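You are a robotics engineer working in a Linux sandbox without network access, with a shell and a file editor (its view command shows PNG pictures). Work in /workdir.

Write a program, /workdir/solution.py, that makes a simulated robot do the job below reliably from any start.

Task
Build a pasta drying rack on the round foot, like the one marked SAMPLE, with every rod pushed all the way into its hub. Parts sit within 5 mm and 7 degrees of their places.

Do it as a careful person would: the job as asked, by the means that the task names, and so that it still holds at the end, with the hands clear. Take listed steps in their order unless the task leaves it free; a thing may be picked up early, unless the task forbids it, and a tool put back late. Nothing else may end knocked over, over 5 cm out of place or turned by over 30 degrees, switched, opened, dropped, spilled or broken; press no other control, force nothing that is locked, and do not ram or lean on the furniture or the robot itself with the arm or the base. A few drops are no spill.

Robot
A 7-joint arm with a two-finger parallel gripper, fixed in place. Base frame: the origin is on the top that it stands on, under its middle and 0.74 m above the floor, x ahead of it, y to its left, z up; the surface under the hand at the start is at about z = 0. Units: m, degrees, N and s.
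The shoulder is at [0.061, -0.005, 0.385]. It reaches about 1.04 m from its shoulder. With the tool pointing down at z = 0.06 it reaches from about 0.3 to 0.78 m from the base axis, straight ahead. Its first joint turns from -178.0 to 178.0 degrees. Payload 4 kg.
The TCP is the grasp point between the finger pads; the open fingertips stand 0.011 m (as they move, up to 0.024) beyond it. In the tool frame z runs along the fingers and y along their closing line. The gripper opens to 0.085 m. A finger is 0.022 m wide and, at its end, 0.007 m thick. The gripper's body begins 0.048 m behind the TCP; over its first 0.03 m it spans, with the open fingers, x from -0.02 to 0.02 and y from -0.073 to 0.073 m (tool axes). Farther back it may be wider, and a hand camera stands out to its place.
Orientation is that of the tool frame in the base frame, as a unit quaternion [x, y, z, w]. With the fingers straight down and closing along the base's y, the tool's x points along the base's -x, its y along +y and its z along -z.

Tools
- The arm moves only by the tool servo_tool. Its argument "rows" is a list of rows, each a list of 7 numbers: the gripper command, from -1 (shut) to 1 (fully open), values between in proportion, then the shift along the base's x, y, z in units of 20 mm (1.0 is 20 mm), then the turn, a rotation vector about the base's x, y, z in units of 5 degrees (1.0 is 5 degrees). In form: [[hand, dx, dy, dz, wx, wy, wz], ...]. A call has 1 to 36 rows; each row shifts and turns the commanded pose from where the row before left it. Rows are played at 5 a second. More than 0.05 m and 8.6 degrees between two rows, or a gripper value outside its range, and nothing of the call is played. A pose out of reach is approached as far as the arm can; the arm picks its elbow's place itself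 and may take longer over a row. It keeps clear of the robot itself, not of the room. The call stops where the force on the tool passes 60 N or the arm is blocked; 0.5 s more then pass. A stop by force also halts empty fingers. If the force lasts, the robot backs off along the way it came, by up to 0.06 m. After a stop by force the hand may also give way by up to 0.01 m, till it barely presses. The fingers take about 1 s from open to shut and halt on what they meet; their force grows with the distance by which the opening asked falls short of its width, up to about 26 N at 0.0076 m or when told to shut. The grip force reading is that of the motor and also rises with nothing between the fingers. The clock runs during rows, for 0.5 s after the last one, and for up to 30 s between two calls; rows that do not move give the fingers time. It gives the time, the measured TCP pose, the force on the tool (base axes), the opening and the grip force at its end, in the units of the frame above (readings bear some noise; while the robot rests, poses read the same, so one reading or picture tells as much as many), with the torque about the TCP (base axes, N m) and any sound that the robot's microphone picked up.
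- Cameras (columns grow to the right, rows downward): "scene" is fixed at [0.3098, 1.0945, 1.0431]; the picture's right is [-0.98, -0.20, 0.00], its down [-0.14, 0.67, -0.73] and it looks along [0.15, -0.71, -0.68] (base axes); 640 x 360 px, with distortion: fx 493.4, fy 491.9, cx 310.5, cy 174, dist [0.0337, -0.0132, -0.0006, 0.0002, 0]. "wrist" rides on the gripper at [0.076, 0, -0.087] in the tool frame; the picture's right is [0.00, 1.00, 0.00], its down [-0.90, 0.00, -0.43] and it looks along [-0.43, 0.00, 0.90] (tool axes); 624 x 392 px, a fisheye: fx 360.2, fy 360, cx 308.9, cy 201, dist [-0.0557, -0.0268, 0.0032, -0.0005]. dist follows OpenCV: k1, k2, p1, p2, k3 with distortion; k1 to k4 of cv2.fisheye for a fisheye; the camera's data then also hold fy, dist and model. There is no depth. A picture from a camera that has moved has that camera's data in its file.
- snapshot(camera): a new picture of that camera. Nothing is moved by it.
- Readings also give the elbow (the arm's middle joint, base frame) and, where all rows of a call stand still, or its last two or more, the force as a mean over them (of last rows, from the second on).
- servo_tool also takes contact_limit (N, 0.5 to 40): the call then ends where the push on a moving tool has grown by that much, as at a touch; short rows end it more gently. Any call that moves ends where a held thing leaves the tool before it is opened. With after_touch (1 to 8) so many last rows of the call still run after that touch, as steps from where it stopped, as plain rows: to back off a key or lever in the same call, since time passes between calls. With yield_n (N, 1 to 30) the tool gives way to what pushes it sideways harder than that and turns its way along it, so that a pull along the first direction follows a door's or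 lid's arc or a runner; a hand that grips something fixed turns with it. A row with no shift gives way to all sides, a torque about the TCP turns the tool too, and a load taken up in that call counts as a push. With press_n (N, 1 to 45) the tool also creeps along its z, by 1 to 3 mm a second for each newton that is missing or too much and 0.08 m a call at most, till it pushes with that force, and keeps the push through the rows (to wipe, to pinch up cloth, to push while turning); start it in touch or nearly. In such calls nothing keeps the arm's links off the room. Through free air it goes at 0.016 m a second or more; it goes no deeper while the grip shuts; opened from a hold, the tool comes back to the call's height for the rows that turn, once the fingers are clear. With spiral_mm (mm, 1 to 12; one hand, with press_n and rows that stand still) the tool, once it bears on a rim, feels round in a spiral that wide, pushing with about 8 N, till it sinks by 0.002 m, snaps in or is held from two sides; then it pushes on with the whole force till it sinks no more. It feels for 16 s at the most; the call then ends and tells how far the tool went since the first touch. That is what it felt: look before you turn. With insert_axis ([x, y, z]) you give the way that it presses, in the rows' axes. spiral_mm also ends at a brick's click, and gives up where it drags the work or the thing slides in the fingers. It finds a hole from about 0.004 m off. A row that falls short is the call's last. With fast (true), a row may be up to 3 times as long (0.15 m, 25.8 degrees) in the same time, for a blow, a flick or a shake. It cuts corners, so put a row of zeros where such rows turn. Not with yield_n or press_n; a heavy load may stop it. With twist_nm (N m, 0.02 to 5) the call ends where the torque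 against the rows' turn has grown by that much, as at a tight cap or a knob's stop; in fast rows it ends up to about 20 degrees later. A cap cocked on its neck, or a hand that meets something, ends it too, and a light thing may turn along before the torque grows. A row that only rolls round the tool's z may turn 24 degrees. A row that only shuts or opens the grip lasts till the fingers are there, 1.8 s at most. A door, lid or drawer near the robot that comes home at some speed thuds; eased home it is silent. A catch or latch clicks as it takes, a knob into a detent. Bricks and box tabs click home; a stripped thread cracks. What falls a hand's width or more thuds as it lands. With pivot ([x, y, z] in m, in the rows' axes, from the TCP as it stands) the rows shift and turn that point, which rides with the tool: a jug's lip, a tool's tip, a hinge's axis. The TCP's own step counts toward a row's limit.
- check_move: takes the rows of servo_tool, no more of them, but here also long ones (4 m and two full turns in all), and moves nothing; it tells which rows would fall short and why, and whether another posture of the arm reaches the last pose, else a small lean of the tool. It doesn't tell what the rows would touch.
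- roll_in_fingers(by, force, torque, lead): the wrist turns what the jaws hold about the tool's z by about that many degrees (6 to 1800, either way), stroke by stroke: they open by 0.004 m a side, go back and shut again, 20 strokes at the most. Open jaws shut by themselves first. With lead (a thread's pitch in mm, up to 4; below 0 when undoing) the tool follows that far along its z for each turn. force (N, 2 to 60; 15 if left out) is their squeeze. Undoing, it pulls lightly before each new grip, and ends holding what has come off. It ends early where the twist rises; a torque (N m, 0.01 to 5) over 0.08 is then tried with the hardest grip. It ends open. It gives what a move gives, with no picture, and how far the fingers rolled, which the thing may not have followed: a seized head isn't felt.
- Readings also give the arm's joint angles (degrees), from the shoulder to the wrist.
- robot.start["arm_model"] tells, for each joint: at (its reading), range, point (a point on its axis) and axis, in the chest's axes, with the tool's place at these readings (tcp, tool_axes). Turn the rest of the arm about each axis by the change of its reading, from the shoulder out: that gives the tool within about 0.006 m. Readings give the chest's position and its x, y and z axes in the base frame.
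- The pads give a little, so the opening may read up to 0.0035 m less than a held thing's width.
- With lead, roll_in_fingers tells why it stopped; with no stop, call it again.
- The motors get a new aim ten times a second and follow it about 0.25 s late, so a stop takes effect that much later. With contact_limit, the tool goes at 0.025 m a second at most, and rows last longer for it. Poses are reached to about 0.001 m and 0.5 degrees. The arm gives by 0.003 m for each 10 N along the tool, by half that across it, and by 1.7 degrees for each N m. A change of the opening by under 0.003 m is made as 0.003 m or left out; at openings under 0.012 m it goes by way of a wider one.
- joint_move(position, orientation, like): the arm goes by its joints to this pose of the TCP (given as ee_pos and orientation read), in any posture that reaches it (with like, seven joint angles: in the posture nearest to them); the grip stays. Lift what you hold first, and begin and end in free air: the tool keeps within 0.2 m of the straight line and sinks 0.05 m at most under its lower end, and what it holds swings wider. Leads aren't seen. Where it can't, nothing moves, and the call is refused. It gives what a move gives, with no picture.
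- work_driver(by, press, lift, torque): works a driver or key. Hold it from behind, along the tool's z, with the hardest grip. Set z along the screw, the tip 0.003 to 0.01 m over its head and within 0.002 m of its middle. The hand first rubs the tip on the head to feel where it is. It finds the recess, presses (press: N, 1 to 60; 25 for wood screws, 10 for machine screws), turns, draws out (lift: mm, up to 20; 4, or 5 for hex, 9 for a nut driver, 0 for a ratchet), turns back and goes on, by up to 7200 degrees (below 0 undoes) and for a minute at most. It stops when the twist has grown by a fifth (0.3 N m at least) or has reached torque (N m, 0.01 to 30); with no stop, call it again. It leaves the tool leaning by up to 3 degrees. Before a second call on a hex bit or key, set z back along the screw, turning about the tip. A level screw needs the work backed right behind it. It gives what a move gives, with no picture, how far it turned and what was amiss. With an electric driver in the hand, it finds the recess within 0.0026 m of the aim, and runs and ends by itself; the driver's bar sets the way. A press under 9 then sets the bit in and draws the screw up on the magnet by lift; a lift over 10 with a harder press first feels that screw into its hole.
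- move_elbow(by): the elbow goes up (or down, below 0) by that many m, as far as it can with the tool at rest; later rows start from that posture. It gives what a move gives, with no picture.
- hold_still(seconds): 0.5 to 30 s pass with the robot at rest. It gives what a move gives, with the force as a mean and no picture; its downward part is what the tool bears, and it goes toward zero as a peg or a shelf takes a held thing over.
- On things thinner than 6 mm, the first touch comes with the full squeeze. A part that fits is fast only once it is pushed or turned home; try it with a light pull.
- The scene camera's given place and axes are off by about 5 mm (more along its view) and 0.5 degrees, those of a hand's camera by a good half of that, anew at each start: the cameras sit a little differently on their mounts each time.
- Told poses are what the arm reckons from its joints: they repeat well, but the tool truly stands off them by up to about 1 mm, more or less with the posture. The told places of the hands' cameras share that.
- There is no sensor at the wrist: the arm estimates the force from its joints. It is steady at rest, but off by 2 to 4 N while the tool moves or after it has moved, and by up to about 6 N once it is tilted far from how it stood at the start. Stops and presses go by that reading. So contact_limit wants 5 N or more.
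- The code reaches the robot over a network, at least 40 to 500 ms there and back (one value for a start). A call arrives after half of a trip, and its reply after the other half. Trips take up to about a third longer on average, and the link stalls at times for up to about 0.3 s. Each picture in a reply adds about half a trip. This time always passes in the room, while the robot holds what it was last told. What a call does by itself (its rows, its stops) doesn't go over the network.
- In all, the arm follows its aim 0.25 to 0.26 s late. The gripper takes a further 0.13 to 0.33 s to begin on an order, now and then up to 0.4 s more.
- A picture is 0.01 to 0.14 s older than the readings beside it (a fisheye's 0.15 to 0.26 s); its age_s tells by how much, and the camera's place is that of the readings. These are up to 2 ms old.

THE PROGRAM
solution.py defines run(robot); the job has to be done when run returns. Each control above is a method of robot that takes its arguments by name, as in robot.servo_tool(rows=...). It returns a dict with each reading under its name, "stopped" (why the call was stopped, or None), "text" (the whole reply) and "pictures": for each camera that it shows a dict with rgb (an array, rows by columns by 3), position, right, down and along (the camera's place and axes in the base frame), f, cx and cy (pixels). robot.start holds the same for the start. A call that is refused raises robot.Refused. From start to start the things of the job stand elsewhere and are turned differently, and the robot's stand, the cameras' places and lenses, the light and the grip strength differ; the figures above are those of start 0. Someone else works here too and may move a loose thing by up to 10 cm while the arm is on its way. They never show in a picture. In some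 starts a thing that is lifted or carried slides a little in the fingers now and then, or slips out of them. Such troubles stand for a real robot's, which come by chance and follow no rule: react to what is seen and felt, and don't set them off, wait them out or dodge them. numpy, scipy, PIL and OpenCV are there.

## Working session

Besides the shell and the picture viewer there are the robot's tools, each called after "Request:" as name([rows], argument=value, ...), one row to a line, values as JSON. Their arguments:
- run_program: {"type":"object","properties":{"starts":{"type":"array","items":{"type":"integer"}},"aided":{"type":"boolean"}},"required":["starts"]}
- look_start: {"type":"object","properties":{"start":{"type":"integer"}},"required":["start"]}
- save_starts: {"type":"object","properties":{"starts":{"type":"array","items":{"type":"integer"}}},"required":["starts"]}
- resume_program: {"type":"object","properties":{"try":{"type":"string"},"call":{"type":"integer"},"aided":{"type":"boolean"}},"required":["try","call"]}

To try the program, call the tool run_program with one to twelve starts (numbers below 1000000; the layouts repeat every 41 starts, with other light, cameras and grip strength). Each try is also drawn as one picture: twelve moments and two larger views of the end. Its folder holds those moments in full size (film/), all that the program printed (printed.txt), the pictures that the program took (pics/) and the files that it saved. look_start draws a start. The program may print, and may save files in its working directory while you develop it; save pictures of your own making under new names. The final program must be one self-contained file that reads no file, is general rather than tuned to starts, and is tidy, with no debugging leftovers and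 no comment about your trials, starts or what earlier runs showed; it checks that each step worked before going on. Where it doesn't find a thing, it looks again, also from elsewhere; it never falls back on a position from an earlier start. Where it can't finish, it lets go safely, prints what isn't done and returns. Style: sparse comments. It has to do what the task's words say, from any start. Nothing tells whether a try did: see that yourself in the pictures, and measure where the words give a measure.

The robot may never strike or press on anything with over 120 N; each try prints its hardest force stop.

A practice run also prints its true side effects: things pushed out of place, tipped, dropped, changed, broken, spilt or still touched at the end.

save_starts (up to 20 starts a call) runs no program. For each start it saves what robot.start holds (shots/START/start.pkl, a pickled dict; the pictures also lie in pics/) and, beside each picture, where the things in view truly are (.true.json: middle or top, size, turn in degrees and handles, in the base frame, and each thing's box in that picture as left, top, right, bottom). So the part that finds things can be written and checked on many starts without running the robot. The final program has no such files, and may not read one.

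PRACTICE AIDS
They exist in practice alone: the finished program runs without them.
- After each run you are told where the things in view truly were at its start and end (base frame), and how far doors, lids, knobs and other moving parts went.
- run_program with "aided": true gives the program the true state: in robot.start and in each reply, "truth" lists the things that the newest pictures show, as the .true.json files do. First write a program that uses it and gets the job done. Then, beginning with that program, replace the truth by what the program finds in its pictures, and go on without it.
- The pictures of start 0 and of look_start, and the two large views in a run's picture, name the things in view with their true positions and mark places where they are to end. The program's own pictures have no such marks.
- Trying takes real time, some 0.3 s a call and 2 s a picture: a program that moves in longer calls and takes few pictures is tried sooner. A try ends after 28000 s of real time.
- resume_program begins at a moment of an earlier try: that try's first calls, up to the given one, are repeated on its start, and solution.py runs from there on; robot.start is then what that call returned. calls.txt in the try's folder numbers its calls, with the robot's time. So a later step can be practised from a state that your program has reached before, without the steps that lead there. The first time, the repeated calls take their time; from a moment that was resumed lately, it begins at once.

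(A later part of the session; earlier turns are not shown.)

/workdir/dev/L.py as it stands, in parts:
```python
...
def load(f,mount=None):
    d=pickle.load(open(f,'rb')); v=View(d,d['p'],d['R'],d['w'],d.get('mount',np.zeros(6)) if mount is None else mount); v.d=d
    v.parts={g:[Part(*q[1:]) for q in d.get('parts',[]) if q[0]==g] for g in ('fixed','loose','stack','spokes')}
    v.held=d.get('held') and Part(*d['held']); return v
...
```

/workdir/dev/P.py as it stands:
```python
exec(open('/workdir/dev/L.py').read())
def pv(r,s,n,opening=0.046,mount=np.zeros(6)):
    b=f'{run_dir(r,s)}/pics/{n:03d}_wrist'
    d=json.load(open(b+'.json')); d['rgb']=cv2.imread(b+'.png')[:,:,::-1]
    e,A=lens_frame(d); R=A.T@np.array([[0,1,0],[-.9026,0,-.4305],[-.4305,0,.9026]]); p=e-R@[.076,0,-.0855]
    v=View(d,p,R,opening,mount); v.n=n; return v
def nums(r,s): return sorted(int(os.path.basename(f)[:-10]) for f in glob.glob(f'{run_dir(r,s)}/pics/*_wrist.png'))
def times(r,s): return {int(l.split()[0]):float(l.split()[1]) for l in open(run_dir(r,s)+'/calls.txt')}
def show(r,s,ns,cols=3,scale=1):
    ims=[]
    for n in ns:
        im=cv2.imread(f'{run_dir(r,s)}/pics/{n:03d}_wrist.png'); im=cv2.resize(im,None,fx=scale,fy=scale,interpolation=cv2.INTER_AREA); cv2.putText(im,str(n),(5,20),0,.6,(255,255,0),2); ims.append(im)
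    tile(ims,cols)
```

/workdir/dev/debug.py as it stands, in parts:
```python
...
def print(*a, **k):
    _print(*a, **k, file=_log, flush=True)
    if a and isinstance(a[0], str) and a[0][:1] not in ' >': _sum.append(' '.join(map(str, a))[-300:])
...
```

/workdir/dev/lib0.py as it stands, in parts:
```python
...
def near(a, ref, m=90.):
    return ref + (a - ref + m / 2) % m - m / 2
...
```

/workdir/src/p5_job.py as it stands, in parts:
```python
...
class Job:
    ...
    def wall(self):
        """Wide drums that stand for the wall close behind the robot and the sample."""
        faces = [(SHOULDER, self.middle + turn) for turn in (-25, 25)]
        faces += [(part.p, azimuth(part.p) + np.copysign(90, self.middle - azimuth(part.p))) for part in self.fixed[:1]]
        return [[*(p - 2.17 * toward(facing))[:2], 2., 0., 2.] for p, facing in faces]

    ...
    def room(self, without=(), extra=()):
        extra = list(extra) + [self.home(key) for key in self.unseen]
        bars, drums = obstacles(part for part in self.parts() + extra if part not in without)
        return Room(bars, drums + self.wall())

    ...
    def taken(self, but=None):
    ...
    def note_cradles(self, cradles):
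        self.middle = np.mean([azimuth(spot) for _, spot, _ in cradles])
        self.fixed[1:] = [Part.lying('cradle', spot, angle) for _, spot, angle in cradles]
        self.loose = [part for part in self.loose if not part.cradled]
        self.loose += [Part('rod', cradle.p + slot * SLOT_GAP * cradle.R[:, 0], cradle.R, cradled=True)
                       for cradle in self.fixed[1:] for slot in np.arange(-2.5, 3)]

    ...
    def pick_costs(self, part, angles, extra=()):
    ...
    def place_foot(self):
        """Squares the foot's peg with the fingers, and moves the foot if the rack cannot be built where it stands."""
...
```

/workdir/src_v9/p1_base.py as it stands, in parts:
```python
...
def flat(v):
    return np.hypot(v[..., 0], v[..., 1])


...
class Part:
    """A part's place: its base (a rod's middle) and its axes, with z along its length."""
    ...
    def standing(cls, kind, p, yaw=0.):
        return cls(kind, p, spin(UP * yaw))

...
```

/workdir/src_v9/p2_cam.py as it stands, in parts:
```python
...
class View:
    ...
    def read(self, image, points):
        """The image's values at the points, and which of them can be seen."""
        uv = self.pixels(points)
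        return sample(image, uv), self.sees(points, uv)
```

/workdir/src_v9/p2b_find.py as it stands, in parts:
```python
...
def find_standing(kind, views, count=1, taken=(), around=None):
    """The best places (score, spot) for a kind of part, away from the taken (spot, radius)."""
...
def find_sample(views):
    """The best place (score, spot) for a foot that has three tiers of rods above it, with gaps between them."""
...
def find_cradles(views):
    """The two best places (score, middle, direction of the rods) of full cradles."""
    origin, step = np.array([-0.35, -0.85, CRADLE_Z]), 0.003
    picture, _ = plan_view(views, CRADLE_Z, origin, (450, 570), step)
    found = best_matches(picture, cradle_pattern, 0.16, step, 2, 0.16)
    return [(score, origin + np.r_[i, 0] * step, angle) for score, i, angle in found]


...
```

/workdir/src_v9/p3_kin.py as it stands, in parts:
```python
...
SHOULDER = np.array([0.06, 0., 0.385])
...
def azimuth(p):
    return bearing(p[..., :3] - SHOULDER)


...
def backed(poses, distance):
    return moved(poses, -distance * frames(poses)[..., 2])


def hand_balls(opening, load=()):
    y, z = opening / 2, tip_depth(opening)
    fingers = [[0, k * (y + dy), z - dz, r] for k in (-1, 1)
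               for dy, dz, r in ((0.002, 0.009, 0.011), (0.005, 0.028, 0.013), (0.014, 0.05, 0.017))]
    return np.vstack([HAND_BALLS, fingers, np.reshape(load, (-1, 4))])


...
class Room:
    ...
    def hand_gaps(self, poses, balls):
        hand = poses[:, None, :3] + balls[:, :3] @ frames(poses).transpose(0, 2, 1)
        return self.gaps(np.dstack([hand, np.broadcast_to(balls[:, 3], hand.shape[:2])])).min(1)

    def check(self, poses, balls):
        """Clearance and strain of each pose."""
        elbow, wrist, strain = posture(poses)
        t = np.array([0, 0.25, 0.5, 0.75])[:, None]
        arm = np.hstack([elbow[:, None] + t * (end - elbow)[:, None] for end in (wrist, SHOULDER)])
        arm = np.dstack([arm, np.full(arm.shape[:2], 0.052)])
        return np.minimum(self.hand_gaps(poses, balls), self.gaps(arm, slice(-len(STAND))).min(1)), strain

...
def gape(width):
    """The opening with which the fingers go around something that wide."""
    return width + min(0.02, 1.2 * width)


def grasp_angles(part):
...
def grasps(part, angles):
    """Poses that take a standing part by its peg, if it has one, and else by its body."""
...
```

View /workdir/runs/063_start109/film.png

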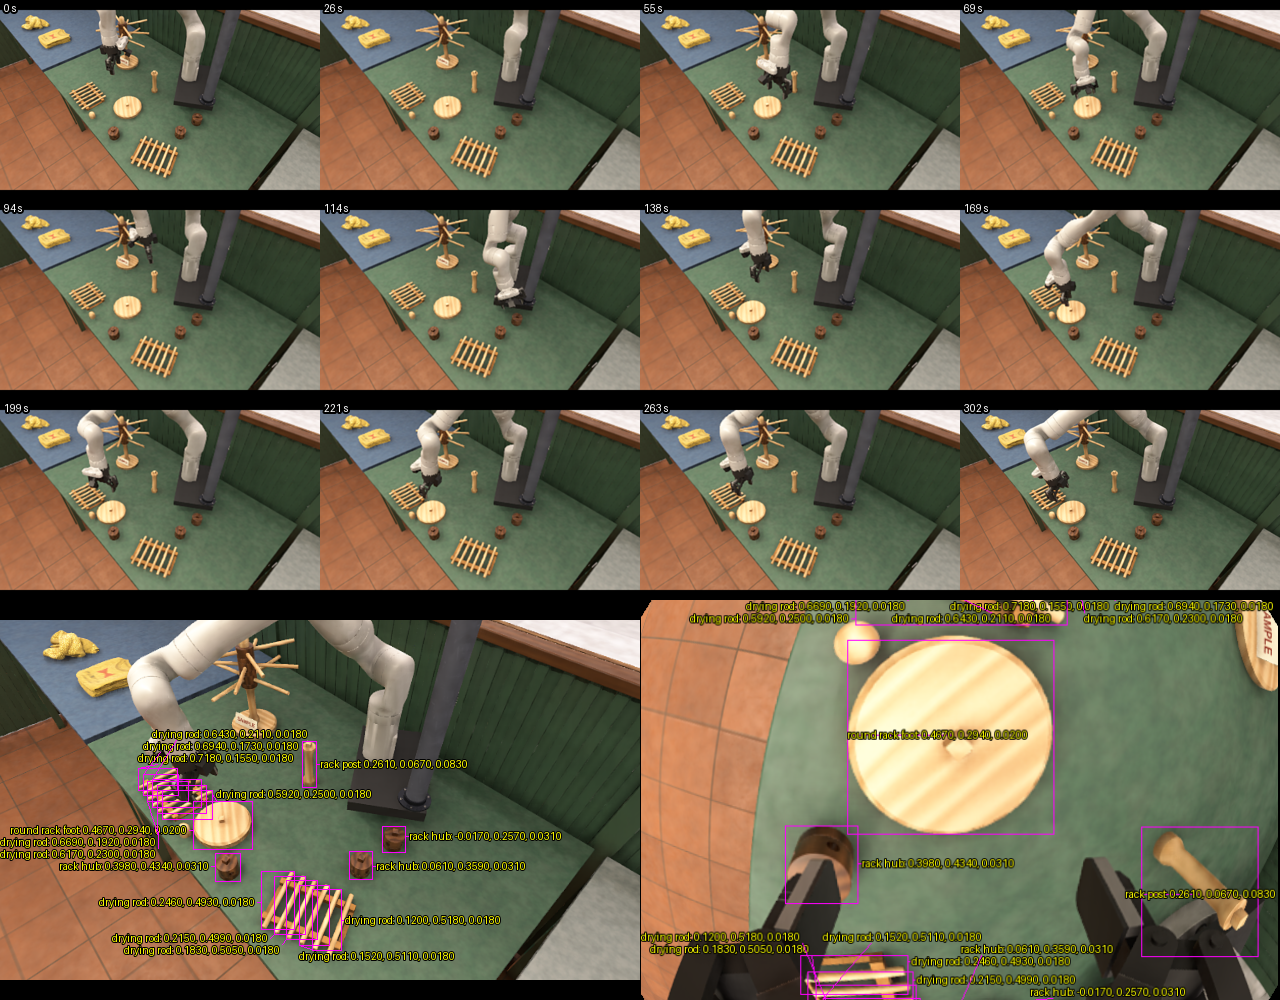

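```bash
cd /workdir && cat src/p3_kin.py src/p4_arm.py
```

```text
# ---------------------------------------------------------------- reach and clearance

SHOULDER = np.array([0.06, 0., 0.385])
UPPER_ARM, FOREARM, HAND, EASY_REACH = 0.4208, 0.3143, 0.3095, 0.46
HAND_BALLS = np.array(
    [[0, 0, -z, 0.042] for z in (0.095, 0.13, 0.165, 0.2)] + [[0, 0, -0.25, 0.062], [0, 0, -0.31, 0.065]]
    + [[-0.043, 0, -0.105, 0.025], [0.078, 0, -0.1, 0.025], [0, 0, -0.06, 0.022]]
    + [b for k in (-1, 1) for b in ([0.062, k * 0.028, -0.155, 0.027], [0, k * 0.047, -0.058, 0.025])])
MAST = [-0.052, 0.182, 0.1, -0.052, 0.182, 1.0, 0.032]
STAND = [[0.06, 0, 0.1, 0.06, 0, 0.42, 0.048]] + [[x, -0.11, 0.087, x, 0.205, 0.087, 0.02] for x in (0.109, 0.07, 0.03)]


def frames(poses):
    s = np.asarray(poses, float)
    angles = np.stack([s[..., 3], s[..., 5], -s[..., 4]], -1).reshape(-1, 3)
    return (Rot.from_euler('ZXY', angles, degrees=True).as_matrix() @ FLIP).reshape(s.shape[:-1] + (3, 3))


def angles_of(R):
    heading, roll, pitch = Rot.from_matrix(R @ FLIP).as_euler('ZXY', degrees=True)
    return np.array([heading, -pitch, roll])


def azimuth(p):
    return bearing(p[..., :3] - SHOULDER)


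def poses_at(point, angles):
    poses = np.c_[np.broadcast_to(point, (len(angles), 3)), angles]
    poses[:, 3] = azimuth(poses) + wrap(poses[:, 3] - azimuth(poses))
    return poses


def moved(poses, by):
    poses = np.array(poses, float)
    poses[..., :3] += by
    return poses


def backed(poses, distance):
    return moved(poses, -distance * frames(poses)[..., 2])


def hand_balls(opening, load=()):
    y, z = opening / 2, tip_depth(opening)
    fingers = [[0, k * (y + dy), z - dz, r] for k in (-1, 1)
               for dy, dz, r in ((0.002, 0.009, 0.011), (0.005, 0.028, 0.013), (0.014, 0.05, 0.017))]
    return np.vstack([HAND_BALLS, fingers, np.reshape(load, (-1, 4))])


def posture(poses):
    """Elbow, wrist and strain (1 is a joint's limit) with the elbow up."""
    R = frames(poses)
    x, z = R[..., 0], R[..., 2]
    wrist = poses[:, :3] - HAND * z
    v = wrist - SHOULDER
    out, span = unit(v * [1, 1, 0]), np.linalg.norm(v, axis=1)
    bent = np.arccos(np.clip((span ** 2 - UPPER_ARM ** 2 - FOREARM ** 2) / (2 * UPPER_ARM * FOREARM), -1, 1))
    lift = np.arctan2(flat(v), v[:, 2]) - np.arctan2(FOREARM * np.sin(bent), UPPER_ARM + FOREARM * np.cos(bent))
    elbow = SHOULDER + UPPER_ARM * (np.sin(lift)[:, None] * out + np.cos(lift)[:, None] * UP)
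    fore = unit(wrist - elbow)
    nod = np.degrees(np.arctan2(dot(z, np.cross(np.cross(UP, out), fore)), dot(z, fore)))
    kink = np.degrees(np.arccos(np.clip(dot(z, fore), -1, 1)))
    turn = poses[:, 3] - azimuth(poses)
    twist = turn + wrap(np.degrees(np.arctan2(dot(np.cross(x, fore), z), dot(x, fore))) - turn)
    # The wrist may pass through its straight position only within the plane of the arm.
    nod = np.where((np.abs(dot(z, np.cross(UP, out))) < 0.05) & (nod > -30), np.maximum(nod, 9), nod)
    strain = np.max([(span - 0.66) / 0.068, (0.31 - span) / 0.052, (28 - nod) / 20, (kink - 95) / 18, (np.abs(twist) - 130) / 60,
                     (0.17 - flat(v)) / 0.06, (8 - np.degrees(lift)) / 20, 0 * span], 0)
    return elbow, wrist, strain


def segment_gaps(points, bars):
    a, d = bars[:, :3], bars[:, 3:6] - bars[:, :3]
    length = dot(d, d) + 1e-12
    along = points @ d.T - dot(a, d)
    t = np.clip(along / length, 0, 1)
    square = dot(points, points)[..., None] - 2 * points @ a.T + dot(a, a) - 2 * t * along + t * t * length
    return np.sqrt(np.maximum(square, 0)) - bars[:, 6]


class Room:
    """Obstacles: bars (end, end, radius) and upright drums (x, y, radius, bottom, top)."""

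    def __init__(self, bars=(), drums=()):
        self.bars = np.array([MAST] + list(bars) + STAND, float)
        self.drums = np.array([[0, 0, 9., -1., 0.]] + list(drums), float)

    def gaps(self, balls, bars=slice(None)):
        p, d = balls[..., :3], self.drums
        side = flat(p[..., None, :2] - d[:, :2]) - d[:, 2]
        over = np.maximum(d[:, 3] - p[..., 2:], p[..., 2:] - d[:, 4])
        drums = np.hypot(np.maximum(side, 0), np.maximum(over, 0)) + np.minimum(np.maximum(side, over), 0)
        return np.minimum(drums.min(-1), segment_gaps(p, self.bars[bars]).min(-1)) - balls[..., 3]

    def hand_gaps(self, poses, balls):
        hand = poses[:, None, :3] + balls[:, :3] @ frames(poses).transpose(0, 2, 1)
        return self.gaps(np.dstack([hand, np.broadcast_to(balls[:, 3], hand.shape[:2])])).min(1)

    def check(self, poses, balls):
        """Clearance and strain of each pose."""
        elbow, wrist, strain = posture(poses)
        t = np.array([0, 0.25, 0.5, 0.75])[:, None]
        arm = np.hstack([elbow[:, None] + t * (end - elbow)[:, None] for end in (wrist, SHOULDER)])
        arm = np.dstack([arm, np.full(arm.shape[:2], 0.052)])
        return np.minimum(self.hand_gaps(poses, balls), self.gaps(arm, slice(-len(STAND))).min(1)), strain

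    def cost(self, poses, balls):
        gap, strain = self.check(poses, balls)
        cost = 2 * strain ** 2 + 3 * np.clip(1 - gap / 0.035, 0, 1) ** 2
        return np.where((gap > 0.006) & (strain < 1), cost, np.inf)

    def route(self, start, goal, balls):
        """Legs of poses from start to goal that stay in reach and clear of everything."""
        with contextlib.suppress(NoWay):
            return self.legs(start, goal, balls, 0.04)
        for margin in (0.025, 0.012):
            with contextlib.suppress(NoWay):
                return self.legs(start, goal, balls, margin)
            with contextlib.suppress(NoWay):
                up, down = (self.way_out(end, balls, margin - 0.003) for end in (start, goal))
                return [up] + self.legs(up[-1], down[-1], balls, margin) + [down[::-1]]
        raise NoWay('found no free way for the arm')

    def way_out(self, start, balls, margin):
        """A leg that leads from a tight place up into free air, found by growing a tree of small random steps."""
        step, rng = np.array([1.6, 0.012, 0.012, 5, 2.5, 2.5]), np.random.default_rng(0)
        nodes, parents = polar(start[None]) / step, np.zeros(1, int)
        gaps, strain = self.check(start[None], balls)
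        limit = max(strain[0], 0.97)
        low, high = np.array([[azimuth(start) - 40, 0.25, 0.05, -150, -45, -45], [azimuth(start) + 40, 0.7, 0.6, 150, 45, 45]]) / step
        for _ in range(150):
            aims = rng.uniform(low, high, (200, 6))
            near = KDTree(nodes).query(aims)[1]
            new = nodes[near] + unit(unit(aims - nodes[near]) + 0.4 * rng.normal(size=aims.shape))
            gap, strain = self.check(cartesian(new * step), balls)
            good = (gap > np.minimum(gaps[near], margin)) & (strain < limit)
            nodes, parents, gaps = np.vstack([nodes, new[good]]), np.r_[parents, near[good]], np.r_[gaps, gap[good]]
            for last in np.flatnonzero((nodes[:, 2] * step[2] > 0.42) & (gaps > 0.04)):
                path = [last]
                while path[0]:
                    path.insert(0, parents[path[0]])
                return cartesian(nodes[path] * step).repeat(2, axis=0)
        raise NoWay

    def legs(self, start, goal, balls, margin):
        """The shortest of many random ways with two corners that keeps the margin."""
        ends = np.array([start, goal])
        end_gap, end_strain = self.check(ends, balls)
        a, b = polar(ends)
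        rng, n = np.random.default_rng(0), 1500
        vias = np.tile([a, a, b, b], (n, 1, 1))
        wild = rng.choice([0, 0.5, 1, 2], (n, 2, 1))
        vias[:, 1:3, :2] += wild * rng.normal(size=(n, 2, 2)) * [8, 0.05]
        vias[:, 1:3, 2] += rng.random((n, 2)) ** 0.7 * np.maximum(0.52 - vias[:, 1:3, 2], 0)
        vias[::2, 1:3, 2] = rng.uniform(max(a[2], b[2]), max(a[2], b[2], 0.52), (n // 2, 1))
        vias[:, 1:3, 3:] += (wild > 0.7) * rng.random((n, 2, 1)) * ([b - a, a - b] * np.ones(6))[:, 3:]
        vias[:, 1:3, 5] *= rng.choice([0, 1], (n, 2))
        vias[0] = a, a, b, b
        order = np.argsort(steps(vias[:, :-1], vias[:, 1:]).sum(1), kind='stable')
        for way in vias[order[:500 if margin > 0.03 else n]]:
            legs = [cartesian(np.linspace(u, v, int(2 * k) + 2))
                    for u, v, k in zip(way, way[1:], steps(way[:-1], way[1:])) if k > 0]
            path = np.vstack([ends[:1]] + legs)
            away = np.linalg.norm(path[:, None, :3] - ends[:, :3], axis=2)
            need = np.minimum(margin, (end_gap + 0.1 * away).min(1)) - 0.004
            limit = np.maximum(0.97, (end_strain + 0.05 - 2 * away).max(1))
            if np.all(posture(path)[2] < limit) and np.all(self.check(path, balls)[0] > need):
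                return [leg[1:] for leg in legs]
        raise NoWay


def polar(poses):
    az = azimuth(poses)
    return np.c_[az, flat(poses[:, :3] - SHOULDER), poses[:, 2], poses[:, 3] - az, poses[:, 4:]]


def cartesian(s):
    p = SHOULDER + toward(s[:, 0]) * s[:, 1:2]
    return np.c_[p[:, :2], s[:, 2], s[:, 3] + s[:, 0], s[:, 4:]]


def steps(u, v):
    """Rows needed between polar poses."""
    d = v - u
    arc = np.radians(d[..., 0]) * np.maximum(u[..., 1], v[..., 1])
    shift = np.sqrt(arc ** 2 + d[..., 1] ** 2 + d[..., 2] ** 2)
    turn = np.sqrt((np.abs(d[..., 3]) + np.abs(d[..., 0]) / 2) ** 2 + d[..., 4] ** 2 + d[..., 5] ** 2)
    return np.hypot(shift / 0.04, np.maximum(turn, np.abs(d[..., 0] + d[..., 3])) / 7.5)


def obstacles(parts):
    """Bars and drums that stand for the parts."""
    bars, drums = [], []
    for part in parts:
        x, y, z = part.p
        if part.kind == 'rod':
            bars.append([*part.point(-0.076), *part.point(0.076), RADIUS['rod']])
        elif part.kind == 'cradle':
            top = part.p + grid([-0.095, 0.095], [0], [-0.05, 0.05]) @ part.R.T
            bars += [[*top[i], *top[i + 2], 0.008] for i in (0, 1)]
            bars += [[*at(top[i], 0.005), *at(top[j], 0.005), 0.007] for i, j in ((0, 1), (1, 3), (3, 2), (2, 0))]
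        elif part.kind == 'sample':
            drums += [[x, y, 0.085, 0, 0.05], [x, y, 0.03, 0, 0.36], [x, y, 0.175, 0.18, 0.315]]
        elif part.axis[2] < 0.9:
            bars.append([*part.point(0.01), *part.point(HEIGHT[part.kind]), RADIUS[part.kind] + 0.004])
        else:
            drums.append([x, y, RADIUS[part.kind], z, z + HEIGHT[part.kind]])
            if part.kind in PEG_TURN:
                drums.append([x, y, 0.011, z, z + HEIGHT[part.kind] + PEG_H])
    return bars, drums


# ---------------------------------------------------------------- grasps

PITCHES, ROLLS = np.arange(-45, 46, 7.5), np.arange(-40, 41, 10)
ROCKING = ((0.0004, 0.0017), (0.0002, 0.0025), (-0.0012, 0.0025), (0.0018, 0.0025))
BODY_WIDTH = {'post': 0.0276, 'hub': 0.055, 'knob': 0.0315, 'rod': 0.012}
HOVER, SIGHT, AWKWARD = 0.07, (-0.022, 0.058), 30.


def by_peg(part):
    return part.upright and part.kind in PEG_TURN


def grip_width(part):
    return 0.016 if by_peg(part) else BODY_WIDTH[part.kind]


def gape(width):
    """The opening with which the fingers go around something that wide."""
    return width + min(0.02, 1.2 * width)


def grasp_angles(part):
    if by_peg(part):
        return grid(part.yaw + PEG_TURN[part.kind] + np.arange(4) * 90, PITCHES, [0])
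    if flat(part.axis) < 0.12:
        return grid(azimuth(part.p) + np.arange(0, 360, 30), np.r_[PITCHES, 52.5, 60], [0])
    headings = bearing(part.axis) + np.array([0, 180])
    if part.kind == 'rod':
        return grid(headings, PITCHES[1:-1], [-20, -10, 0, 10, 20]) if part.cradled else grid(headings, PITCHES, [-5, 0, 5])
    angles = grid(headings, np.arange(-60, 61, 7.5), ROLLS)
    slant = np.abs(frames(poses_at(part.p, angles))[..., 2] @ part.axis)
    return angles[(slant < (0.8 if part.kind == 'post' else 1)) & (corner_drop(part, angles)[:, 0] < RADIUS[part.kind] - 0.0035)]


def corner_drop(part, angles):
    """How far the lowest corner of the open fingers is below the middle between their tips."""
    pitch, roll = np.radians(np.abs(angles[:, 1:2])), np.radians(np.abs(angles[:, 2:]))
    return 0.011 * np.sin(pitch) * np.cos(roll) + (gape(grip_width(part)) / 2 + 0.007) * np.sin(roll)


def grasps(part, angles):
    """Poses that take a standing part by its peg, if it has one, and else by its body."""
    steep, corner = np.cos(np.radians(angles[:, 1:])).prod(1, keepdims=True), corner_drop(part, angles)
    point, inset = part.middle, 0.011 + 0 * steep
    if by_peg(part):
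        point = part.point(HEIGHT[part.kind]) + (0.0015 + corner + 0.011 * steep) * UP
    elif part.kind == 'rod':
        point = part.point(part.off_middle * np.sign(toward(angles[:, 0]) @ part.axis)[:, None])
        inset = np.minimum(((0.0125 if part.cradled else 0.0048) - corner) / steep, 0.0104)
    elif not part.upright:
        inset = np.minimum((RADIUS[part.kind] - 0.002 - corner) / steep, 0.008)
    return backed(poses_at(point, angles), tip_depth(grip_width(part)) - inset)


def in_hand(part, pose, p, R):
    """A part in the tool's frame, once the fingers have shut on it and squared it."""
    if part.upright:
        held = Part.standing(part.kind, part.p, pose[3] - PEG_TURN.get(part.kind, 0))
    else:
        sense = np.sign(toward(pose[3]) @ part.axis)
        tilt = np.degrees(np.arctan2(flat(part.axis), part.axis[2] * (sense if part.kind == 'rod' else 1)))
        held = Part.lying(part.kind, part.p, pose[3] + 180 * (sense < 0 and part.kind != 'rod'), tilt)
        held.p = part.middle - MIDDLE[part.kind] * held.axis
    held = held.seen_from(p, R)
    held.p[1] = 0
    return held


def placings(held, point, angles):
    """Poses that put the held part's origin at the point."""
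    poses = poses_at(point, angles)
    return moved(poses, -frames(poses) @ held.p)


def level_pitch(held):
    """The pitch at which a held rod is level, or any other held part upright."""
    x, _, z = held.axis
    return np.degrees(np.arctan2(z, x) if held.kind == 'rod' else np.arctan2(x, -z))


def resting_pitch(held):
    """The pitch for setting a held part down, and its tilt then: upright if the hand can, else lying."""
    pitch = level_pitch(held)
    if held.kind == 'rod':
        return pitch, 90
    return (pitch, 0) if abs(pitch) < 66 else (pitch - 90 * np.sign(pitch), 90)


def set_poses(spot, headings, held):
    pitch, tilt = resting_pitch(held)
    height = Part.resting(held.kind, spot, 0, tilt).middle[2]
    return placings(Part(held.kind, held.middle), at(spot, height), grid(headings, [pitch], [0]))


def table_poses(spots, held):
    return np.vstack([set_poses(spot, azimuth(spot) + np.arange(0, 360, 20), held) for spot in spots])


def lean_cost(poses):
    return (poses[:, 4] ** 2 + poses[:, 5] ** 2) / 900


def seat_on(below, kind):
    return Part.standing(kind, below.p + HEIGHT[below.kind] * UP, below.yaw + PEG_TURN[below.kind])


def spoke(hub, hole):
    """The place of a rod that is all the way in a hole; its axis points at the hub."""
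    direction = hub.yaw + 90 * hole
    return Part.lying('rod', hub.p + HOLE_Z * UP + (HOLE_END + ROD_HALF) * toward(direction), direction + 180)


def entry_costs(rod, leans, room):
    """The cost of putting a rod into its place with each pitch and roll."""
    poses = grasps(rod, np.c_[np.full(len(leans), bearing(rod.axis)), leans])
    way = [poses, moved(poses, -0.034 * rod.axis), moved(poses, -SIGHT[0] * rod.axis + SIGHT[1] * UP), backed(poses, HOVER)]
    cost = room.cost(np.vstack(way), hand_balls(gape(BODY_WIDTH['rod']))).reshape(len(way), -1)
    return cost.max(0) + leans[:, 1] ** 2 / 1500


# ---------------------------------------------------------------- the arm

class Arm:
    """Moves the hand and keeps track of the pose that it was last told."""

    def __init__(self, robot):
        self.robot = robot
        self.read(robot.start)
        self.opening = 0. if self.reading['finger_force'] > 8 else min(self.width, 0.085)
        self.pose = np.r_[self.p, azimuth(self.p) + self.reading['joint angles'][6], 0, 0]
        self.settle()

    def read(self, reading):
        self.reading = reading
        self.p = np.array(reading['ee_pos'], float)
        self.R = Rot.from_quat(reading['orientation']).as_matrix()
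        self.width = reading['grip_width']

    def loaded(self):
        return np.linalg.norm(self.reading['force']) > 12

    def settle(self):
        self.pose = np.r_[self.p, self.pose[3:] + wrap(angles_of(self.R) - self.pose[3:])]
        self.aim_p, self.aim_R = self.p.copy(), self.R.copy()

    def play(self, poses, rest=0, **options):
        """Plays one row for each pose; tells whether the hand got to the last."""
        poses = np.vstack([poses] + [poses[-1]] * rest)
        poses[:, 3] = self.pose[3] + wrap(np.diff(poses[:, 3], prepend=self.pose[3])).cumsum()
        p = np.vstack([self.aim_p, poses[:, :3]])
        R = np.concatenate([[self.aim_R], frames(poses)])
        turns = Rot.from_matrix(R[1:] @ R[:-1].transpose(0, 2, 1)).as_rotvec(degrees=True)
        hand = np.full(len(poses), np.clip(self.opening / 0.0425 - 1, -1, 1))
        rows = np.c_[hand, np.diff(p, axis=0) / 0.02, turns / 5].round(6)
        for i in range(0, len(rows), 36):
            self.read(self.robot.servo_tool(rows=rows[i:i + 36].tolist(), **options))
            k = min(i + 36, len(rows))
            self.pose, self.aim_p, self.aim_R = poses[k - 1], p[k], R[k]
            miss = Rot.from_matrix(self.R @ R[k].T).as_rotvec(degrees=True)
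            if self.reading['stopped'] or np.linalg.norm(self.p - p[k]) > 0.012 or np.linalg.norm(miss) > 3:
                # An arm that only gives under a load keeps its aim.
                if self.reading['stopped'] or not self.loaded():
                    self.settle()
                return False
        if rest and not options:
            self.aim_p = self.aim_p + 0.3 * (self.p - self.aim_p)
            self.aim_R = spin(0.3 * miss) @ self.aim_R
        return True

    def line(self, goal, step=0.02, rest=0, **options):
        goal = np.array(goal, float)
        goal[3] = self.pose[3] + wrap(goal[3] - self.pose[3])
        d = goal - self.pose
        n = int(max(np.linalg.norm(d[:3]) / step, np.abs(d[3:]).sum() / 6)) + 1
        return self.play(np.linspace(self.pose, goal, n + 1)[1:], rest, **options)

    def follow(self, legs):
        """Plays a route in stages, between which the elbow is kept from swinging out."""
        poses = np.vstack([np.vstack([leg[::-2][::-1], leg[-1]]) for leg in legs] or [self.pose])
        stages = np.array_split(poses, len(poses) // 16 + 1)
        for stage in stages:
            arrived = self.play(stage, rest=int(stage is stages[-1]))
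            self.raise_elbow()
            if not arrived:
                return False
        return True

    def grip(self, opening):
        self.opening = opening
        hand = float(np.clip(opening / 0.0425 - 1, -1, 1))
        self.read(self.robot.servo_tool(rows=[[hand, 0, 0, 0, 0, 0, 0]]))
        return self.width

    def raise_elbow(self):
        sag = posture(self.pose[None])[0][0, 2] - self.reading['elbow'][2]
        if sag > 0.012 and not self.reading['stopped']:
            self.read(self.robot.move_elbow(by=float(min(sag, 0.1))))

    def wound_up(self):
        return abs(self.reading['joint angles'][2]) > 75

    def unwind(self):
        """Brings the shoulder's joints back to their usual posture, with the hand where it is."""
        q = self.reading['joint angles']
        like = [float(azimuth(self.p)), abs(q[1]), 0., q[3], 0., q[5], q[6]]
        with contextlib.suppress(self.robot.Refused):
            self.read(self.robot.joint_move(position=self.reading['ee_pos'], orientation=self.reading['orientation'], like=like))
            self.settle()
```

View /workdir/pics/a.png

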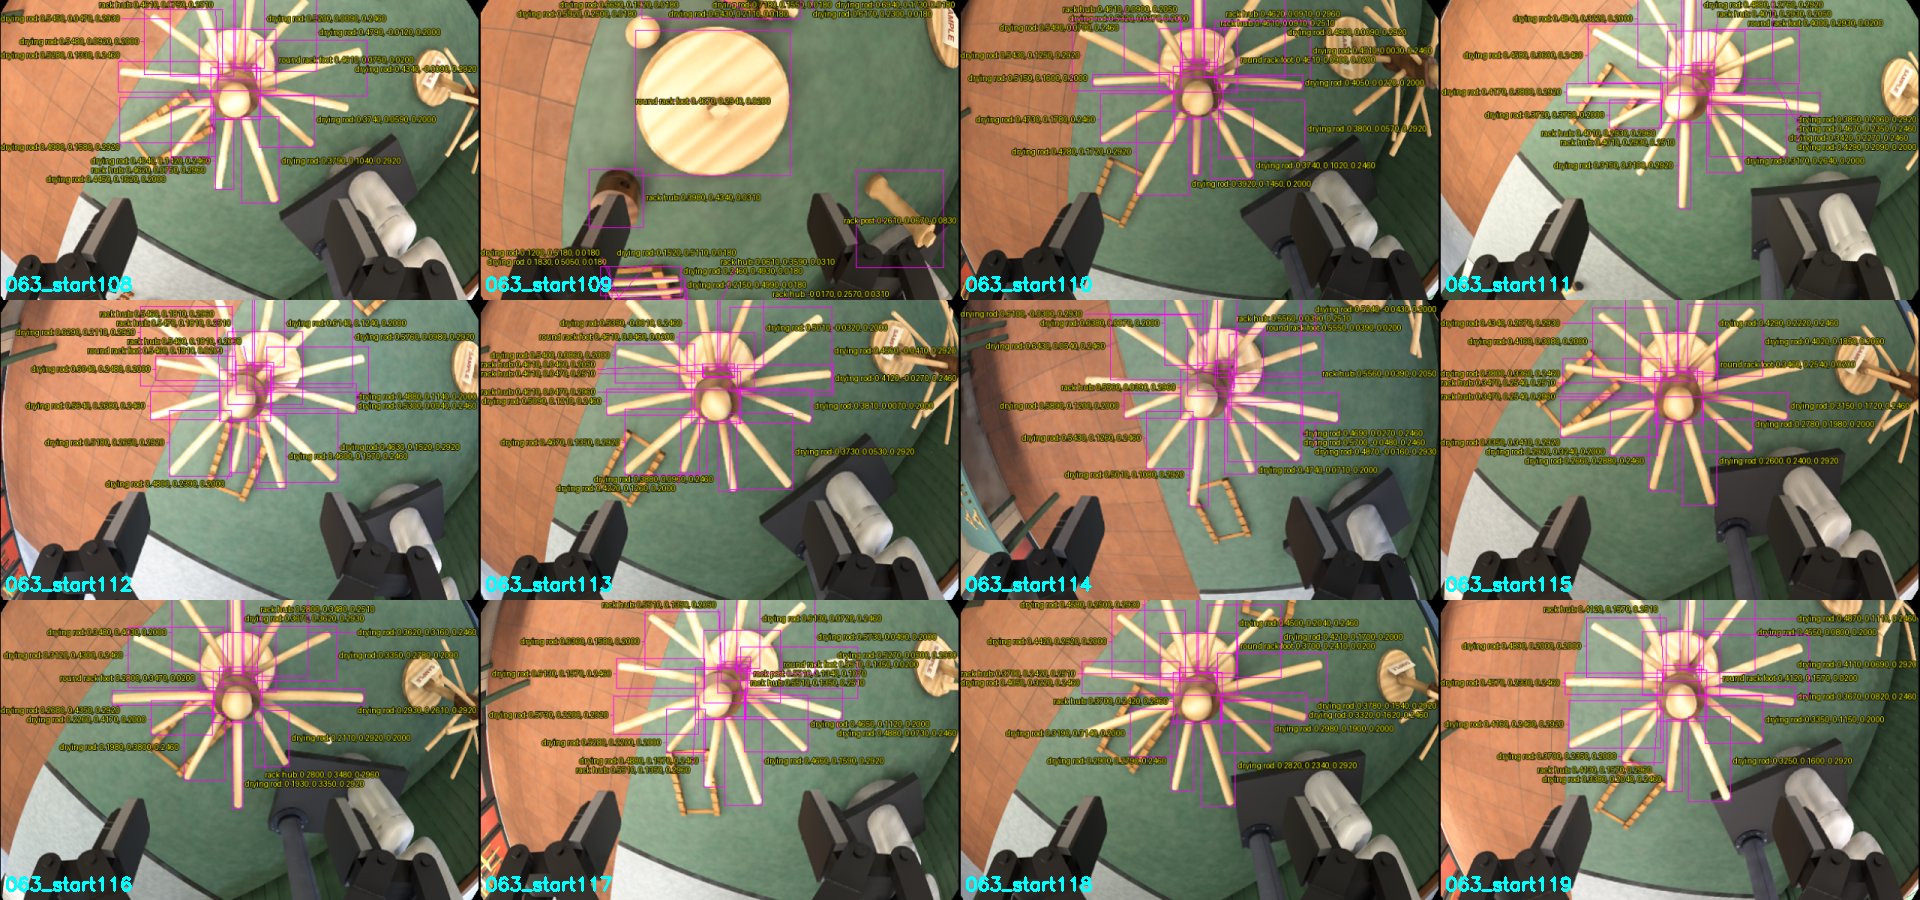

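```bash
cd /workdir && cat dev/fake.py | head -90; ls shots | wc -l; ls shots | tr '\n' ' '
```

```text
exec(open('/workdir/dev/L.py').read())
import re,io
class FakeArm(Arm):
    def __init__(s,pose): s.reading={'stopped':None}; s.opening=s.width=0.085; s.set(pose); s.obj=0
    def set(s,pose): s.pose=np.array(pose,float); s.p=s.pose[:3].copy(); s.R=frames(s.pose)
    def play(s,poses,rest=0,**o):
        poses=np.array(poses,float); poses[:,3]=s.pose[3]+wrap(np.diff(poses[:,3],prepend=s.pose[3])).cumsum(); s.set(poses[-1]); return True
    def grip(s,o): s.opening=o; s.width=max(o,s.obj); return s.width
    def raise_elbow(s): pass
    def wound_up(s): return False
_W=[]
def _wo(s,*a,f=Room.way_out):
    _W.append(0); r=f(s,*a); _W[-1]=len(r)//2
    R=frames(r); assert Rot.from_matrix(R[1:]@R[:-1].transpose(0,2,1)).magnitude().max()<np.radians(8); return r
Room.way_out=_wo
class Done(Exception): pass
class R: Refused=ZeroDivisionError
class Fake(Job):
    def __init__(j,d,n):
        v=load(f'{d}/v{n}.pkl'); P=v.parts; j.robot=R
        j.fixed,j.loose,j.stack=P['fixed'],P['loose'],P['stack']; j.spokes=dict(zip(v.d['keys'],P['spokes']))
        for q,c in zip(j.loose,v.d['cradled']): q.cradled=c
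        j.slots=[Part('rod',*s,cradled=True) for s in v.d['slots']]; j.middle=v.d['middle']
        j.maps=[load(f'{d}/v{i}.pkl',v.d['mount']) for i in range(8)]
        j.lost,j.pushed,j.unseen,j.held,j.span,j.slid,j.setbacks,j.bumps,j.rng=[],[],set(),None,0.,False,0,0,np.random.default_rng(0)
        j.arm=FakeArm(cartesian(np.array([[azimuth(j.stack[0].p),.42,.47,0,10,0]]))[0]); j.log=[]; j.v=v
    def look(j): return j.arm
    def feel(j,v): return True
    def refresh(j,*a): return True
    refresh_lying=refresh
    def check_rack(j): pass
    def seek(j,*a): raise Trouble('seek')
    def pick(j,part,costs):
        j.arm.obj=grip_width(part); Job.pick(j,part,costs); j.log.append(f'pick{polar(j.arm.pose[None])[0].round(2).tolist()}')
    def sight(j,pose): j.go(pose); raise Done
def states(runs):
    out=[]
    for d in sorted(sum([glob.glob(f'/workdir/runs/{a:03d}_start*') for a in runs],[])):
        L=open(d+'/log.txt').read()
        for m in re.finditer(r'> add_(part (\w+)|rod).*\n(?:    elbow.*\n)*      m \[v(\d+)\]',L): out.append((d,m[2] or 'rod',int(m[3])))
    return out
def setup(d,kind,n,seed):
    rng=np.random.default_rng(seed); j=Fake(d,n)
    part=min(j.of_kind(kind),key=lambda q:flat(q.p-j.v.p-0.08*j.v.R[:,2])); j.loose.remove(part)
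    if part.cradled: j.slots.append(part)
    room=Room(*obstacles(j.parts())); room.drums=room.drums[1:]
    while True:
        t=rng.random()*(rng.random()<0.7); spot=at(part.p+t*(j.stack[0].p-part.p)+rng.normal(size=3)*0.05,0)
        tilt=rng.choice(RESTING_TILTS[kind]) if rng.random()<0.3 else 90
        q=Part.resting(kind,spot,rng.uniform(0,360),tilt)
        if room.gaps(q.balls()).min()>-0.004 and flat(spot-SHOULDER)>0.17: break
    j.loose=[p for p in j.loose if p.kind!=kind or kind!='hub']+[q]
    return j,q,tilt
def trial(a):
    _W.clear(); d,kind,n,seed=a; j,q,tilt=setup(*a); t=time.time(); buf=io.StringIO(); ok=False
    info=f'{d[14:]} {kind} v{n} s{seed} tilt{tilt} az{azimuth(q.middle):.0f} r{flat(q.middle-SHOULDER):.2f} dir{wrap(bearing(q.axis)-azimuth(q.p)):.0f} rack{flat(q.middle-j.stack[0].p):.2f} n{len(j.spokes)}'
    if kind=='rod': j.of_kind=lambda k:[p for p in j.loose if p.kind==k and (k!='rod' or p not in keep)]; keep=j.loose[:-1]
    with contextlib.redirect_stdout(buf):
        try: j.attempt(j.advance)
        except Done: ok=True
        except Trouble: pass
    S=buf.getvalue().replace('Setback: ','').strip().split('\n')
    return ok,kind,len(j.log),len(S)*bool(S[0]),time.time()-t,info,S[-1],list(_W)
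if __name__=='__main__' and sys.argv[0].endswith('fake.py'):
    from multiprocessing import Pool
    S=states([51,52]); rng=np.random.default_rng(1); A=[]
    for kind,c in zip(('post','hub','knob','rod'),map(int,sys.argv[1:5])):
        K=[s for s in S if s[1]==kind]; A+=[(*K[(7*i)%len(K)],i) for i in range(c)]
    Rs=[]
    for r in Pool(2).imap(trial,A):
        Rs.append(r)
        if not r[0] or r[7]: print(r[0],r[5],'picks',r[2],r[6],r[7][:8],round(r[4]),flush=True)
    for kind in ('post','hub','knob','rod'):
        K=[r for r in Rs if r[1]==kind]
        if K: print(kind,sum(r[0] for r in K),'/',len(K),'picks',np.bincount([r[2] for r in K if r[0]]),'setbacks',np.bincount([r[3] for r in K if r[0]]),'t',np.mean([r[4] for r in K]).round(1))
40
0 1 10 11 12 13 14 15 16 17 18 19 2 20 21 22 23 24 25 26 27 28 29 3 30 31 32 33 34 35 36 37 38 39 4 5 6 7 8 9 
```

```bash
cd /workdir && cat > dev/t109.py <<'E'
exec(open('dev/P.py').read())
N=nums(63,109); maps=[pv(63,109,n,0.085) for n in N[1:9]]
cr=find_cradles(maps); sm=find_sample(maps); print(cr,sm)
J=Job.__new__(Job); J.fixed=[Part('sample',sm[1])]; J.loose=[]; J.stack=[]; J.spokes={}; J.unseen=set(); J.maps=maps; J.setbacks=0; J.rng=np.random.default_rng(0)
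J.note_cradles(cr); print('middle',J.middle, np.array(J.wall()))
J.stack=[Part.standing('foot',np.array([.467,.294,0]),117)]
H=[Part.standing('hub',np.array([x,y,0]),a) for x,y,a in ((.398,.434,132),(-.017,.257,-122),(.061,.359,-47))]
J.loose+=H+[Part.standing('post',np.array([.261,.067,0]),175)]
kn=find_standing('knob',maps,1,J.taken()); print(kn); J.loose.append(Part('knob',kn[0][1]))
if __name__=='__main__':
  for h in H[1:]:
    A=grasp_angles(h); c=J.pick_costs(h,A); print(h.p, c.reshape(4,-1).round(1))
  h=H[1]; A=grasp_angles(h); P=grasps(h,A); balls=hand_balls(gape(.016)); room=J.room([h])
  for b in (0,.035,.09):
    Q=backed(P,b); g,s=room.check(Q,balls); print(b,A[::13,0],'\ngap',(g*1e3).reshape(4,-1).round(0),'\nhand',(room.hand_gaps(Q,balls)*1e3).reshape(4,-1).round(0),'\nstrain',s.reshape(4,-1).round(1))
E
python dev/t109.py
```

```text
[(np.float32(0.8385122), array([0.655, 0.203, 0.018]), np.int64(54)), (np.float32(0.8164142), array([0.166, 0.509, 0.018]), np.int64(78))] (np.float32(0.81337523), array([ 0.5162, -0.1801,  0.    ]))
middle 48.53731991141861 [[-1.9295 -0.8666  2.      0.      2.    ]
 [-0.555  -2.081   2.      0.      2.    ]
 [-0.2808 -2.1985  2.      0.      2.    ]]
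[(np.float64(0.8989455097889772), array([0.5593, 0.3428, 0.    ]))]
[-0.017  0.257  0.   ] [[inf inf inf inf inf inf inf inf inf inf inf inf inf]
 [inf inf inf inf inf inf inf inf inf inf inf inf inf]
 [inf inf inf inf inf inf inf inf inf inf inf inf inf]
 [inf inf inf inf inf inf inf inf inf inf inf inf inf]]
[0.061 0.359 0.   ] [[2.3 2.  2.6 3.7 3.7 2.3 1.  2.7 inf inf inf inf inf]
 [2.3 1.6 1.  0.6 0.2 0.1 1.  4.3 inf inf inf inf inf]
 [inf inf inf inf inf 2.7 1.  2.3 3.7 3.7 2.6 2.8 3.9]
 [inf inf inf inf inf 4.3 1.1 1.2 1.5 1.9 2.4 3.  3.7]]
0 [-92.  -2.  88. 178.] 
gap [[-160.  -62.  -49.  -78.  -64.  -51.  -44.  -22.  -13.   -0.    2.    1.    2.]
 [ -18.  -12.   -5.    1.    2.   -6.  -29.  -58.  -78.  -56.  -33.  -26.  -36.]
 [   2.    1.    2.   -0.  -10.  -19.  -29.  -50.  -64.  -78.  -49.  -62. -160.]
 [ -36.  -26.  -33.  -56.  -78.  -58.  -29.  -10.   -8.    1.   -5.  -12.  -18.]] 
hand [[-42. -40. -41. -53. -64. -51. -44. -22. -13.   0.  16.  32.  32.]
 [-18. -12.  -5.   1.   2.  -6. -14. -20. -25. -27. -28. -26. -36.]
 [ 32.  32.  32.  31.  16.   2. -14. -50. -64. -53. -41. -40. -55.]
 [-36. -26. -28. -27. -25. -20. -14. -10.  -8.   1.  -5. -12. -18.]] 
strain [[7.  6.9 5.8 4.4 3.3 1.6 1.  0.8 0.7 0.7 0.8 0.8 0.8]
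 [0.8 1.2 1.5 1.7 1.8 1.7 2.6 1.2 0.9 0.7 0.7 0.7 0.7]
 [0.  0.  0.  0.  0.2 0.8 1.1 1.6 3.3 4.4 5.8 6.9 7. ]
 [0.  0.  0.  0.5 0.9 1.2 2.  1.7 1.8 1.7 1.5 1.2 1.1]]
0.035 [-92.  -2.  88. 178.] 
gap [[-213. -118.  -41.  -60.  -62.  -53.  -44.  -20.  -12.   -4.    6.    4.    4.]
 [  -2.    3.    9.   13.   10.   -2.  -23.  -48.  -64.  -55.  -35.  -28.  -56.]
 [   4.    4.    6.   -4.  -12.  -17.  -23.  -53.  -62.  -60.  -41. -118. -213.]
 [ -56.  -28.  -35.  -55.  -64.  -48.  -23.  -11.   -5.   13.    9.    3.   -2.]] 
hand [[-42. -40. -41. -44. -62. -53. -44. -20.  -6.  12.  32.  46.  49.]
 [ -2.   3.   9.  13.  10.  -2. -14. -22. -27. -27. -21. -28. -56.]
 [ 49.  46.  43.  39.  24.   6. -14. -53. -62. -44. -41. -54. -42.]
 [-56. -28. -21. -27. -27. -22. -14. -11.  -5.  13.   9.   3.  -2.]] 
strain [[7.  7.8 6.  4.1 2.9 1.6 1.  0.7 0.7 0.7 0.7 0.7 0.8]
 [0.3 0.7 1.1 1.3 1.4 1.3 1.  0.9 0.5 0.6 0.6 0.6 0.7]
 [0.  0.  0.  0.  0.  0.5 1.  1.6 2.9 4.1 6.  7.8 7. ]
 [0.  0.  0.  0.1 0.5 0.9 1.  1.3 1.4 1.3 1.1 1.  1. ]]
0.09 [-92.  -2.  88. 178.] 
gap [[-283. -244.  -85.  -53.  -58.  -58.  -44.  -17.   -5.   -5.    4.    8.    6.]
 [  21.   25.   30.   36.   23.    4.  -28.  -66.  -68.  -39.  -27.  -55.  -87.]
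 [   6.    8.    4.   -5.   -5.  -17.  -28.  -58.  -58.  -53.  -85. -244. -283.]
 [ -87.  -55.  -27.  -39.  -68.  -66.  -28.  -11.    3.   28.   30.   25.   21.]] 
hand [[-35. -46. -42. -42. -58. -58. -44. -16.   5.  31.  58.  85.  77.]
 [ 21.  25.  30.  36.  23.   4. -14. -26. -26. -16. -18. -55. -87.]
 [ 77.  86.  79.  64.  37.  12. -14. -58. -58. -42. -55. -46. -35.]
 [-87. -55. -18. -16. -26. -26. -14. -11.   3.  28.  30.  25.  21.]] 
strain [[5.7 5.8 5.7 3.2 2.4 1.5 0.5 0.6 0.7 0.7 0.7 0.7 0.7]
 [0.  0.1 0.5 0.8 0.9 0.8 0.5 0.2 0.3 0.4 0.5 0.6 0.6]
 [0.  0.  0.  0.  0.  0.  0.5 1.5 2.4 3.2 5.7 5.8 5.7]
 [0.  0.  0.  0.  0.  0.2 0.5 0.8 0.9 0.8 0.6 0.7 0.8]]
```

```bash
cd /workdir && cat > dev/reach.py <<'E'
exec(open('dev/L.py').read())
J=Job.__new__(Job); J.fixed=[]; J.loose=[]; J.stack=[]; J.spokes={}; J.unseen=set(); J.middle=45
pts={}
for f in glob.glob('shots/*/pics/*scene*.true.json'):
    T=json.load(open(f)); T=T if isinstance(T,list) else T.get('things',T)
    s=int(f.split('/')[1])
    for t in T:
        pts.setdefault(t['name'],[]).append((s,*t.get('middle',t.get('top'))))
if __name__=='__main__':
  for k,v in pts.items():
    v=np.array(v); near=v[(azimuth(v[:,1:])>85)|(flat(v[:,1:]-SHOULDER)<0.22)]
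    print(k,len(v)); 
    if 'rod' in k: near=near[azimuth(near[:,1:])>93]
    print([(int(a[0]),round(a[1],3).item(),round(a[2],3).item()) for a in near[np.argsort(near[:,0]%41)]])
E
ls shots/27 shots/27/pics; head -c 600 shots/27/pics/*scene*.true.json; python dev/reach.py
```

```text
shots/27:
pics
start.pkl

shots/27/pics:
000_scene.json
000_scene.png
000_scene.true.json
000_wrist.json
000_wrist.png
000_wrist.true.json
{"time_s": 0.0, "things": [{"name": "round rack foot", "centre": [0.386, 0.239, 0.02], "size": [0.164, 0.164, 0.039], "yaw": 117.0, "tilt": 0, "foot_top_z": [0.0, 0.039], "box": [255, 177, 298, 211]}, {"name": "rack post", "centre": [0.261, 0.067, 0.083], "size": [0.04, 0.04, 0.165], "yaw": 175.0, "tilt": 0, "foot_top_z": [0.0, 0.165], "box": [315, 141, 326, 176]}, {"name": "rack hub", "centre": [0.398, 0.434, 0.031], "size": [0.056, 0.056, 0.061], "yaw": 132.0, "tilt": 0, "foot_top_z": [0.0, 0.061], "box": [247, 218, 264, 238]}, {"name": "drying rod", "centre": [0.718, 0.155, 0.018], "size": Traceback (most recent call last):
  File "/workdir/dev/reach.py", line 8, in <module>
    pts.setdefault(t['name'],[]).append((s,*t.get('middle',t.get('top'))))
                                        ^^^^^^^^^^^^^^^^^^^^^^^^^^^^^^^^^
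TypeError: Value after * must be an iterable, not NoneType
```

```bash
cd /workdir && sed -i "s/t.get('middle',t.get('top'))/t['centre']/" dev/reach.py && python dev/reach.py; for d in runs/*_start27 runs/*_start68; do echo $d; cat $d/printed.txt | cut -c1-300; [ -f $d/log.txt ] && grep -n "  pick hub\[-1\|  pick hub\[ -1" $d/log.txt | cut -c1-260; done
```

```text
round rack foot 40
[]
rack post 40
[(26, 0.268, -0.058), (27, 0.261, 0.067)]
rack hub 120
[(0, 0.218, 0.081), (2, 0.228, 0.108), (8, 0.009, 0.516), (8, 0.192, 0.136), (9, -0.078, 0.418), (12, 0.207, 0.155), (18, 0.059, 0.417), (20, 0.031, 0.277), (27, -0.017, 0.257), (27, 0.061, 0.359), (29, 0.083, 0.367), (33, 0.017, 0.334), (37, 0.171, 0.116), (38, 0.193, 0.07)]
drying rod 440
[]
runs/047_start27
the rod slid in the fingers. | the hub slipped. | the rod slid in the fingers. | the rod slid in the fingers. | the rod slid in the fingers. | The rack is built. | END 1478.5 pics 164
329:  pick hub[-17.6 256.6   0. ]y58.4 f -> None w=0.016 pose=[ -0.017   0.263   0.074  88.391 -30.      0.   ] q=[93.0, 53.0, -9.9, 110.3, 2.3, 46.7, -14.4] hub[31.4  0.  67.8]y34.0 ax[-0.501 -0.001 -0.865]
runs/056_start27
the rod slid in the fingers. | the hub slipped. | the hub slipped. | the fingers met something at the hub. | the rod slid in the fingers. | the hub slipped. | the hub is out of reach. | the hub is out of reach. | the hub is out of reach. | the hub is out of reach. | the hub is out of reach. | the hu
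423:  pick hub[-17.4 256.9   0. ]y59.2 f -> None w=0.016 pose=[ -0.017   0.264   0.074  89.195 -30.      0.   ] q=[92.1, 53.4, -11.8, 110.2, 4.8, 46.8, -16.6] hub[30.9  0.  67.1]y33.9 ax[-0.5    0.006 -0.866]
runs/058_start68
The rack is built. | END 1003.2 pics 132
242:  pick hub[-18.6 256.8   0. ]y56.2 f -> None w=0.0161 pose=[ -0.018   0.263   0.074  86.204 -30.      0.   ] q=[86.2, 54.6, -18.7, 110.4, 10.4, 46.8, -24.4] hub[31.   0.  66.9]y33.6 ax[-0.501 -0.    -0.865]
```

```bash
cd /workdir && nproc && cat > dev/layouts.py <<'E'
exec(open('dev/P.py').read())
out={}
for d in sorted(glob.glob('runs/0[456]*_start*'),reverse=True):
    r,s=int(d[5:8]),int(d.split('start')[1]); k=s%41
    if k in out or not os.path.exists(d+'/log.txt'): continue
    import re
    m=re.search(r'> place_foot.*\n(?:    elbow.*\n)*      m \[v(\d+)\]',open(d+'/log.txt').read())
    if m and 'cradled' in pickle.load(open(f'{d}/v{m[1]}.pkl','rb')): out[k]=(os.path.abspath(d),int(m[1]))
print(len(out),[k for k in range(41) if k not in out]); json.dump(out,open('dev/layouts.json','w')); print({k:v[0][14:] for k,v in sorted(out.items())})
E
python dev/layouts.py
```

```text
2
40 [40]
{0: '058_start82', 1: '058_start83', 2: '058_start84', 3: '062_start3', 4: '052_start45', 5: '056_start5', 6: '051_start47', 7: '052_start48', 8: '052_start49', 9: '055_start9', 10: '051_start51', 11: '057_start52', 12: '062_start12', 13: '051_start54', 14: '051_start55', 15: '057_start56', 16: '057_start57', 17: '057_start58', 18: '052_start59', 19: '062_start19', 20: '057_start61', 21: '057_start62', 22: '057_start63', 23: '057_start64', 24: '057_start65', 25: '057_start66', 26: '062_start26', 27: '058_start68', 28: '058_start69', 29: '058_start70', 30: '048_start71', 31: '058_start72', 32: '062_start32', 33: '058_start74',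 34: '056_start34', 35: '052_start76', 36: '058_start77', 37: '062_start37', 38: '052_start79', 39: '052_start80'}
```

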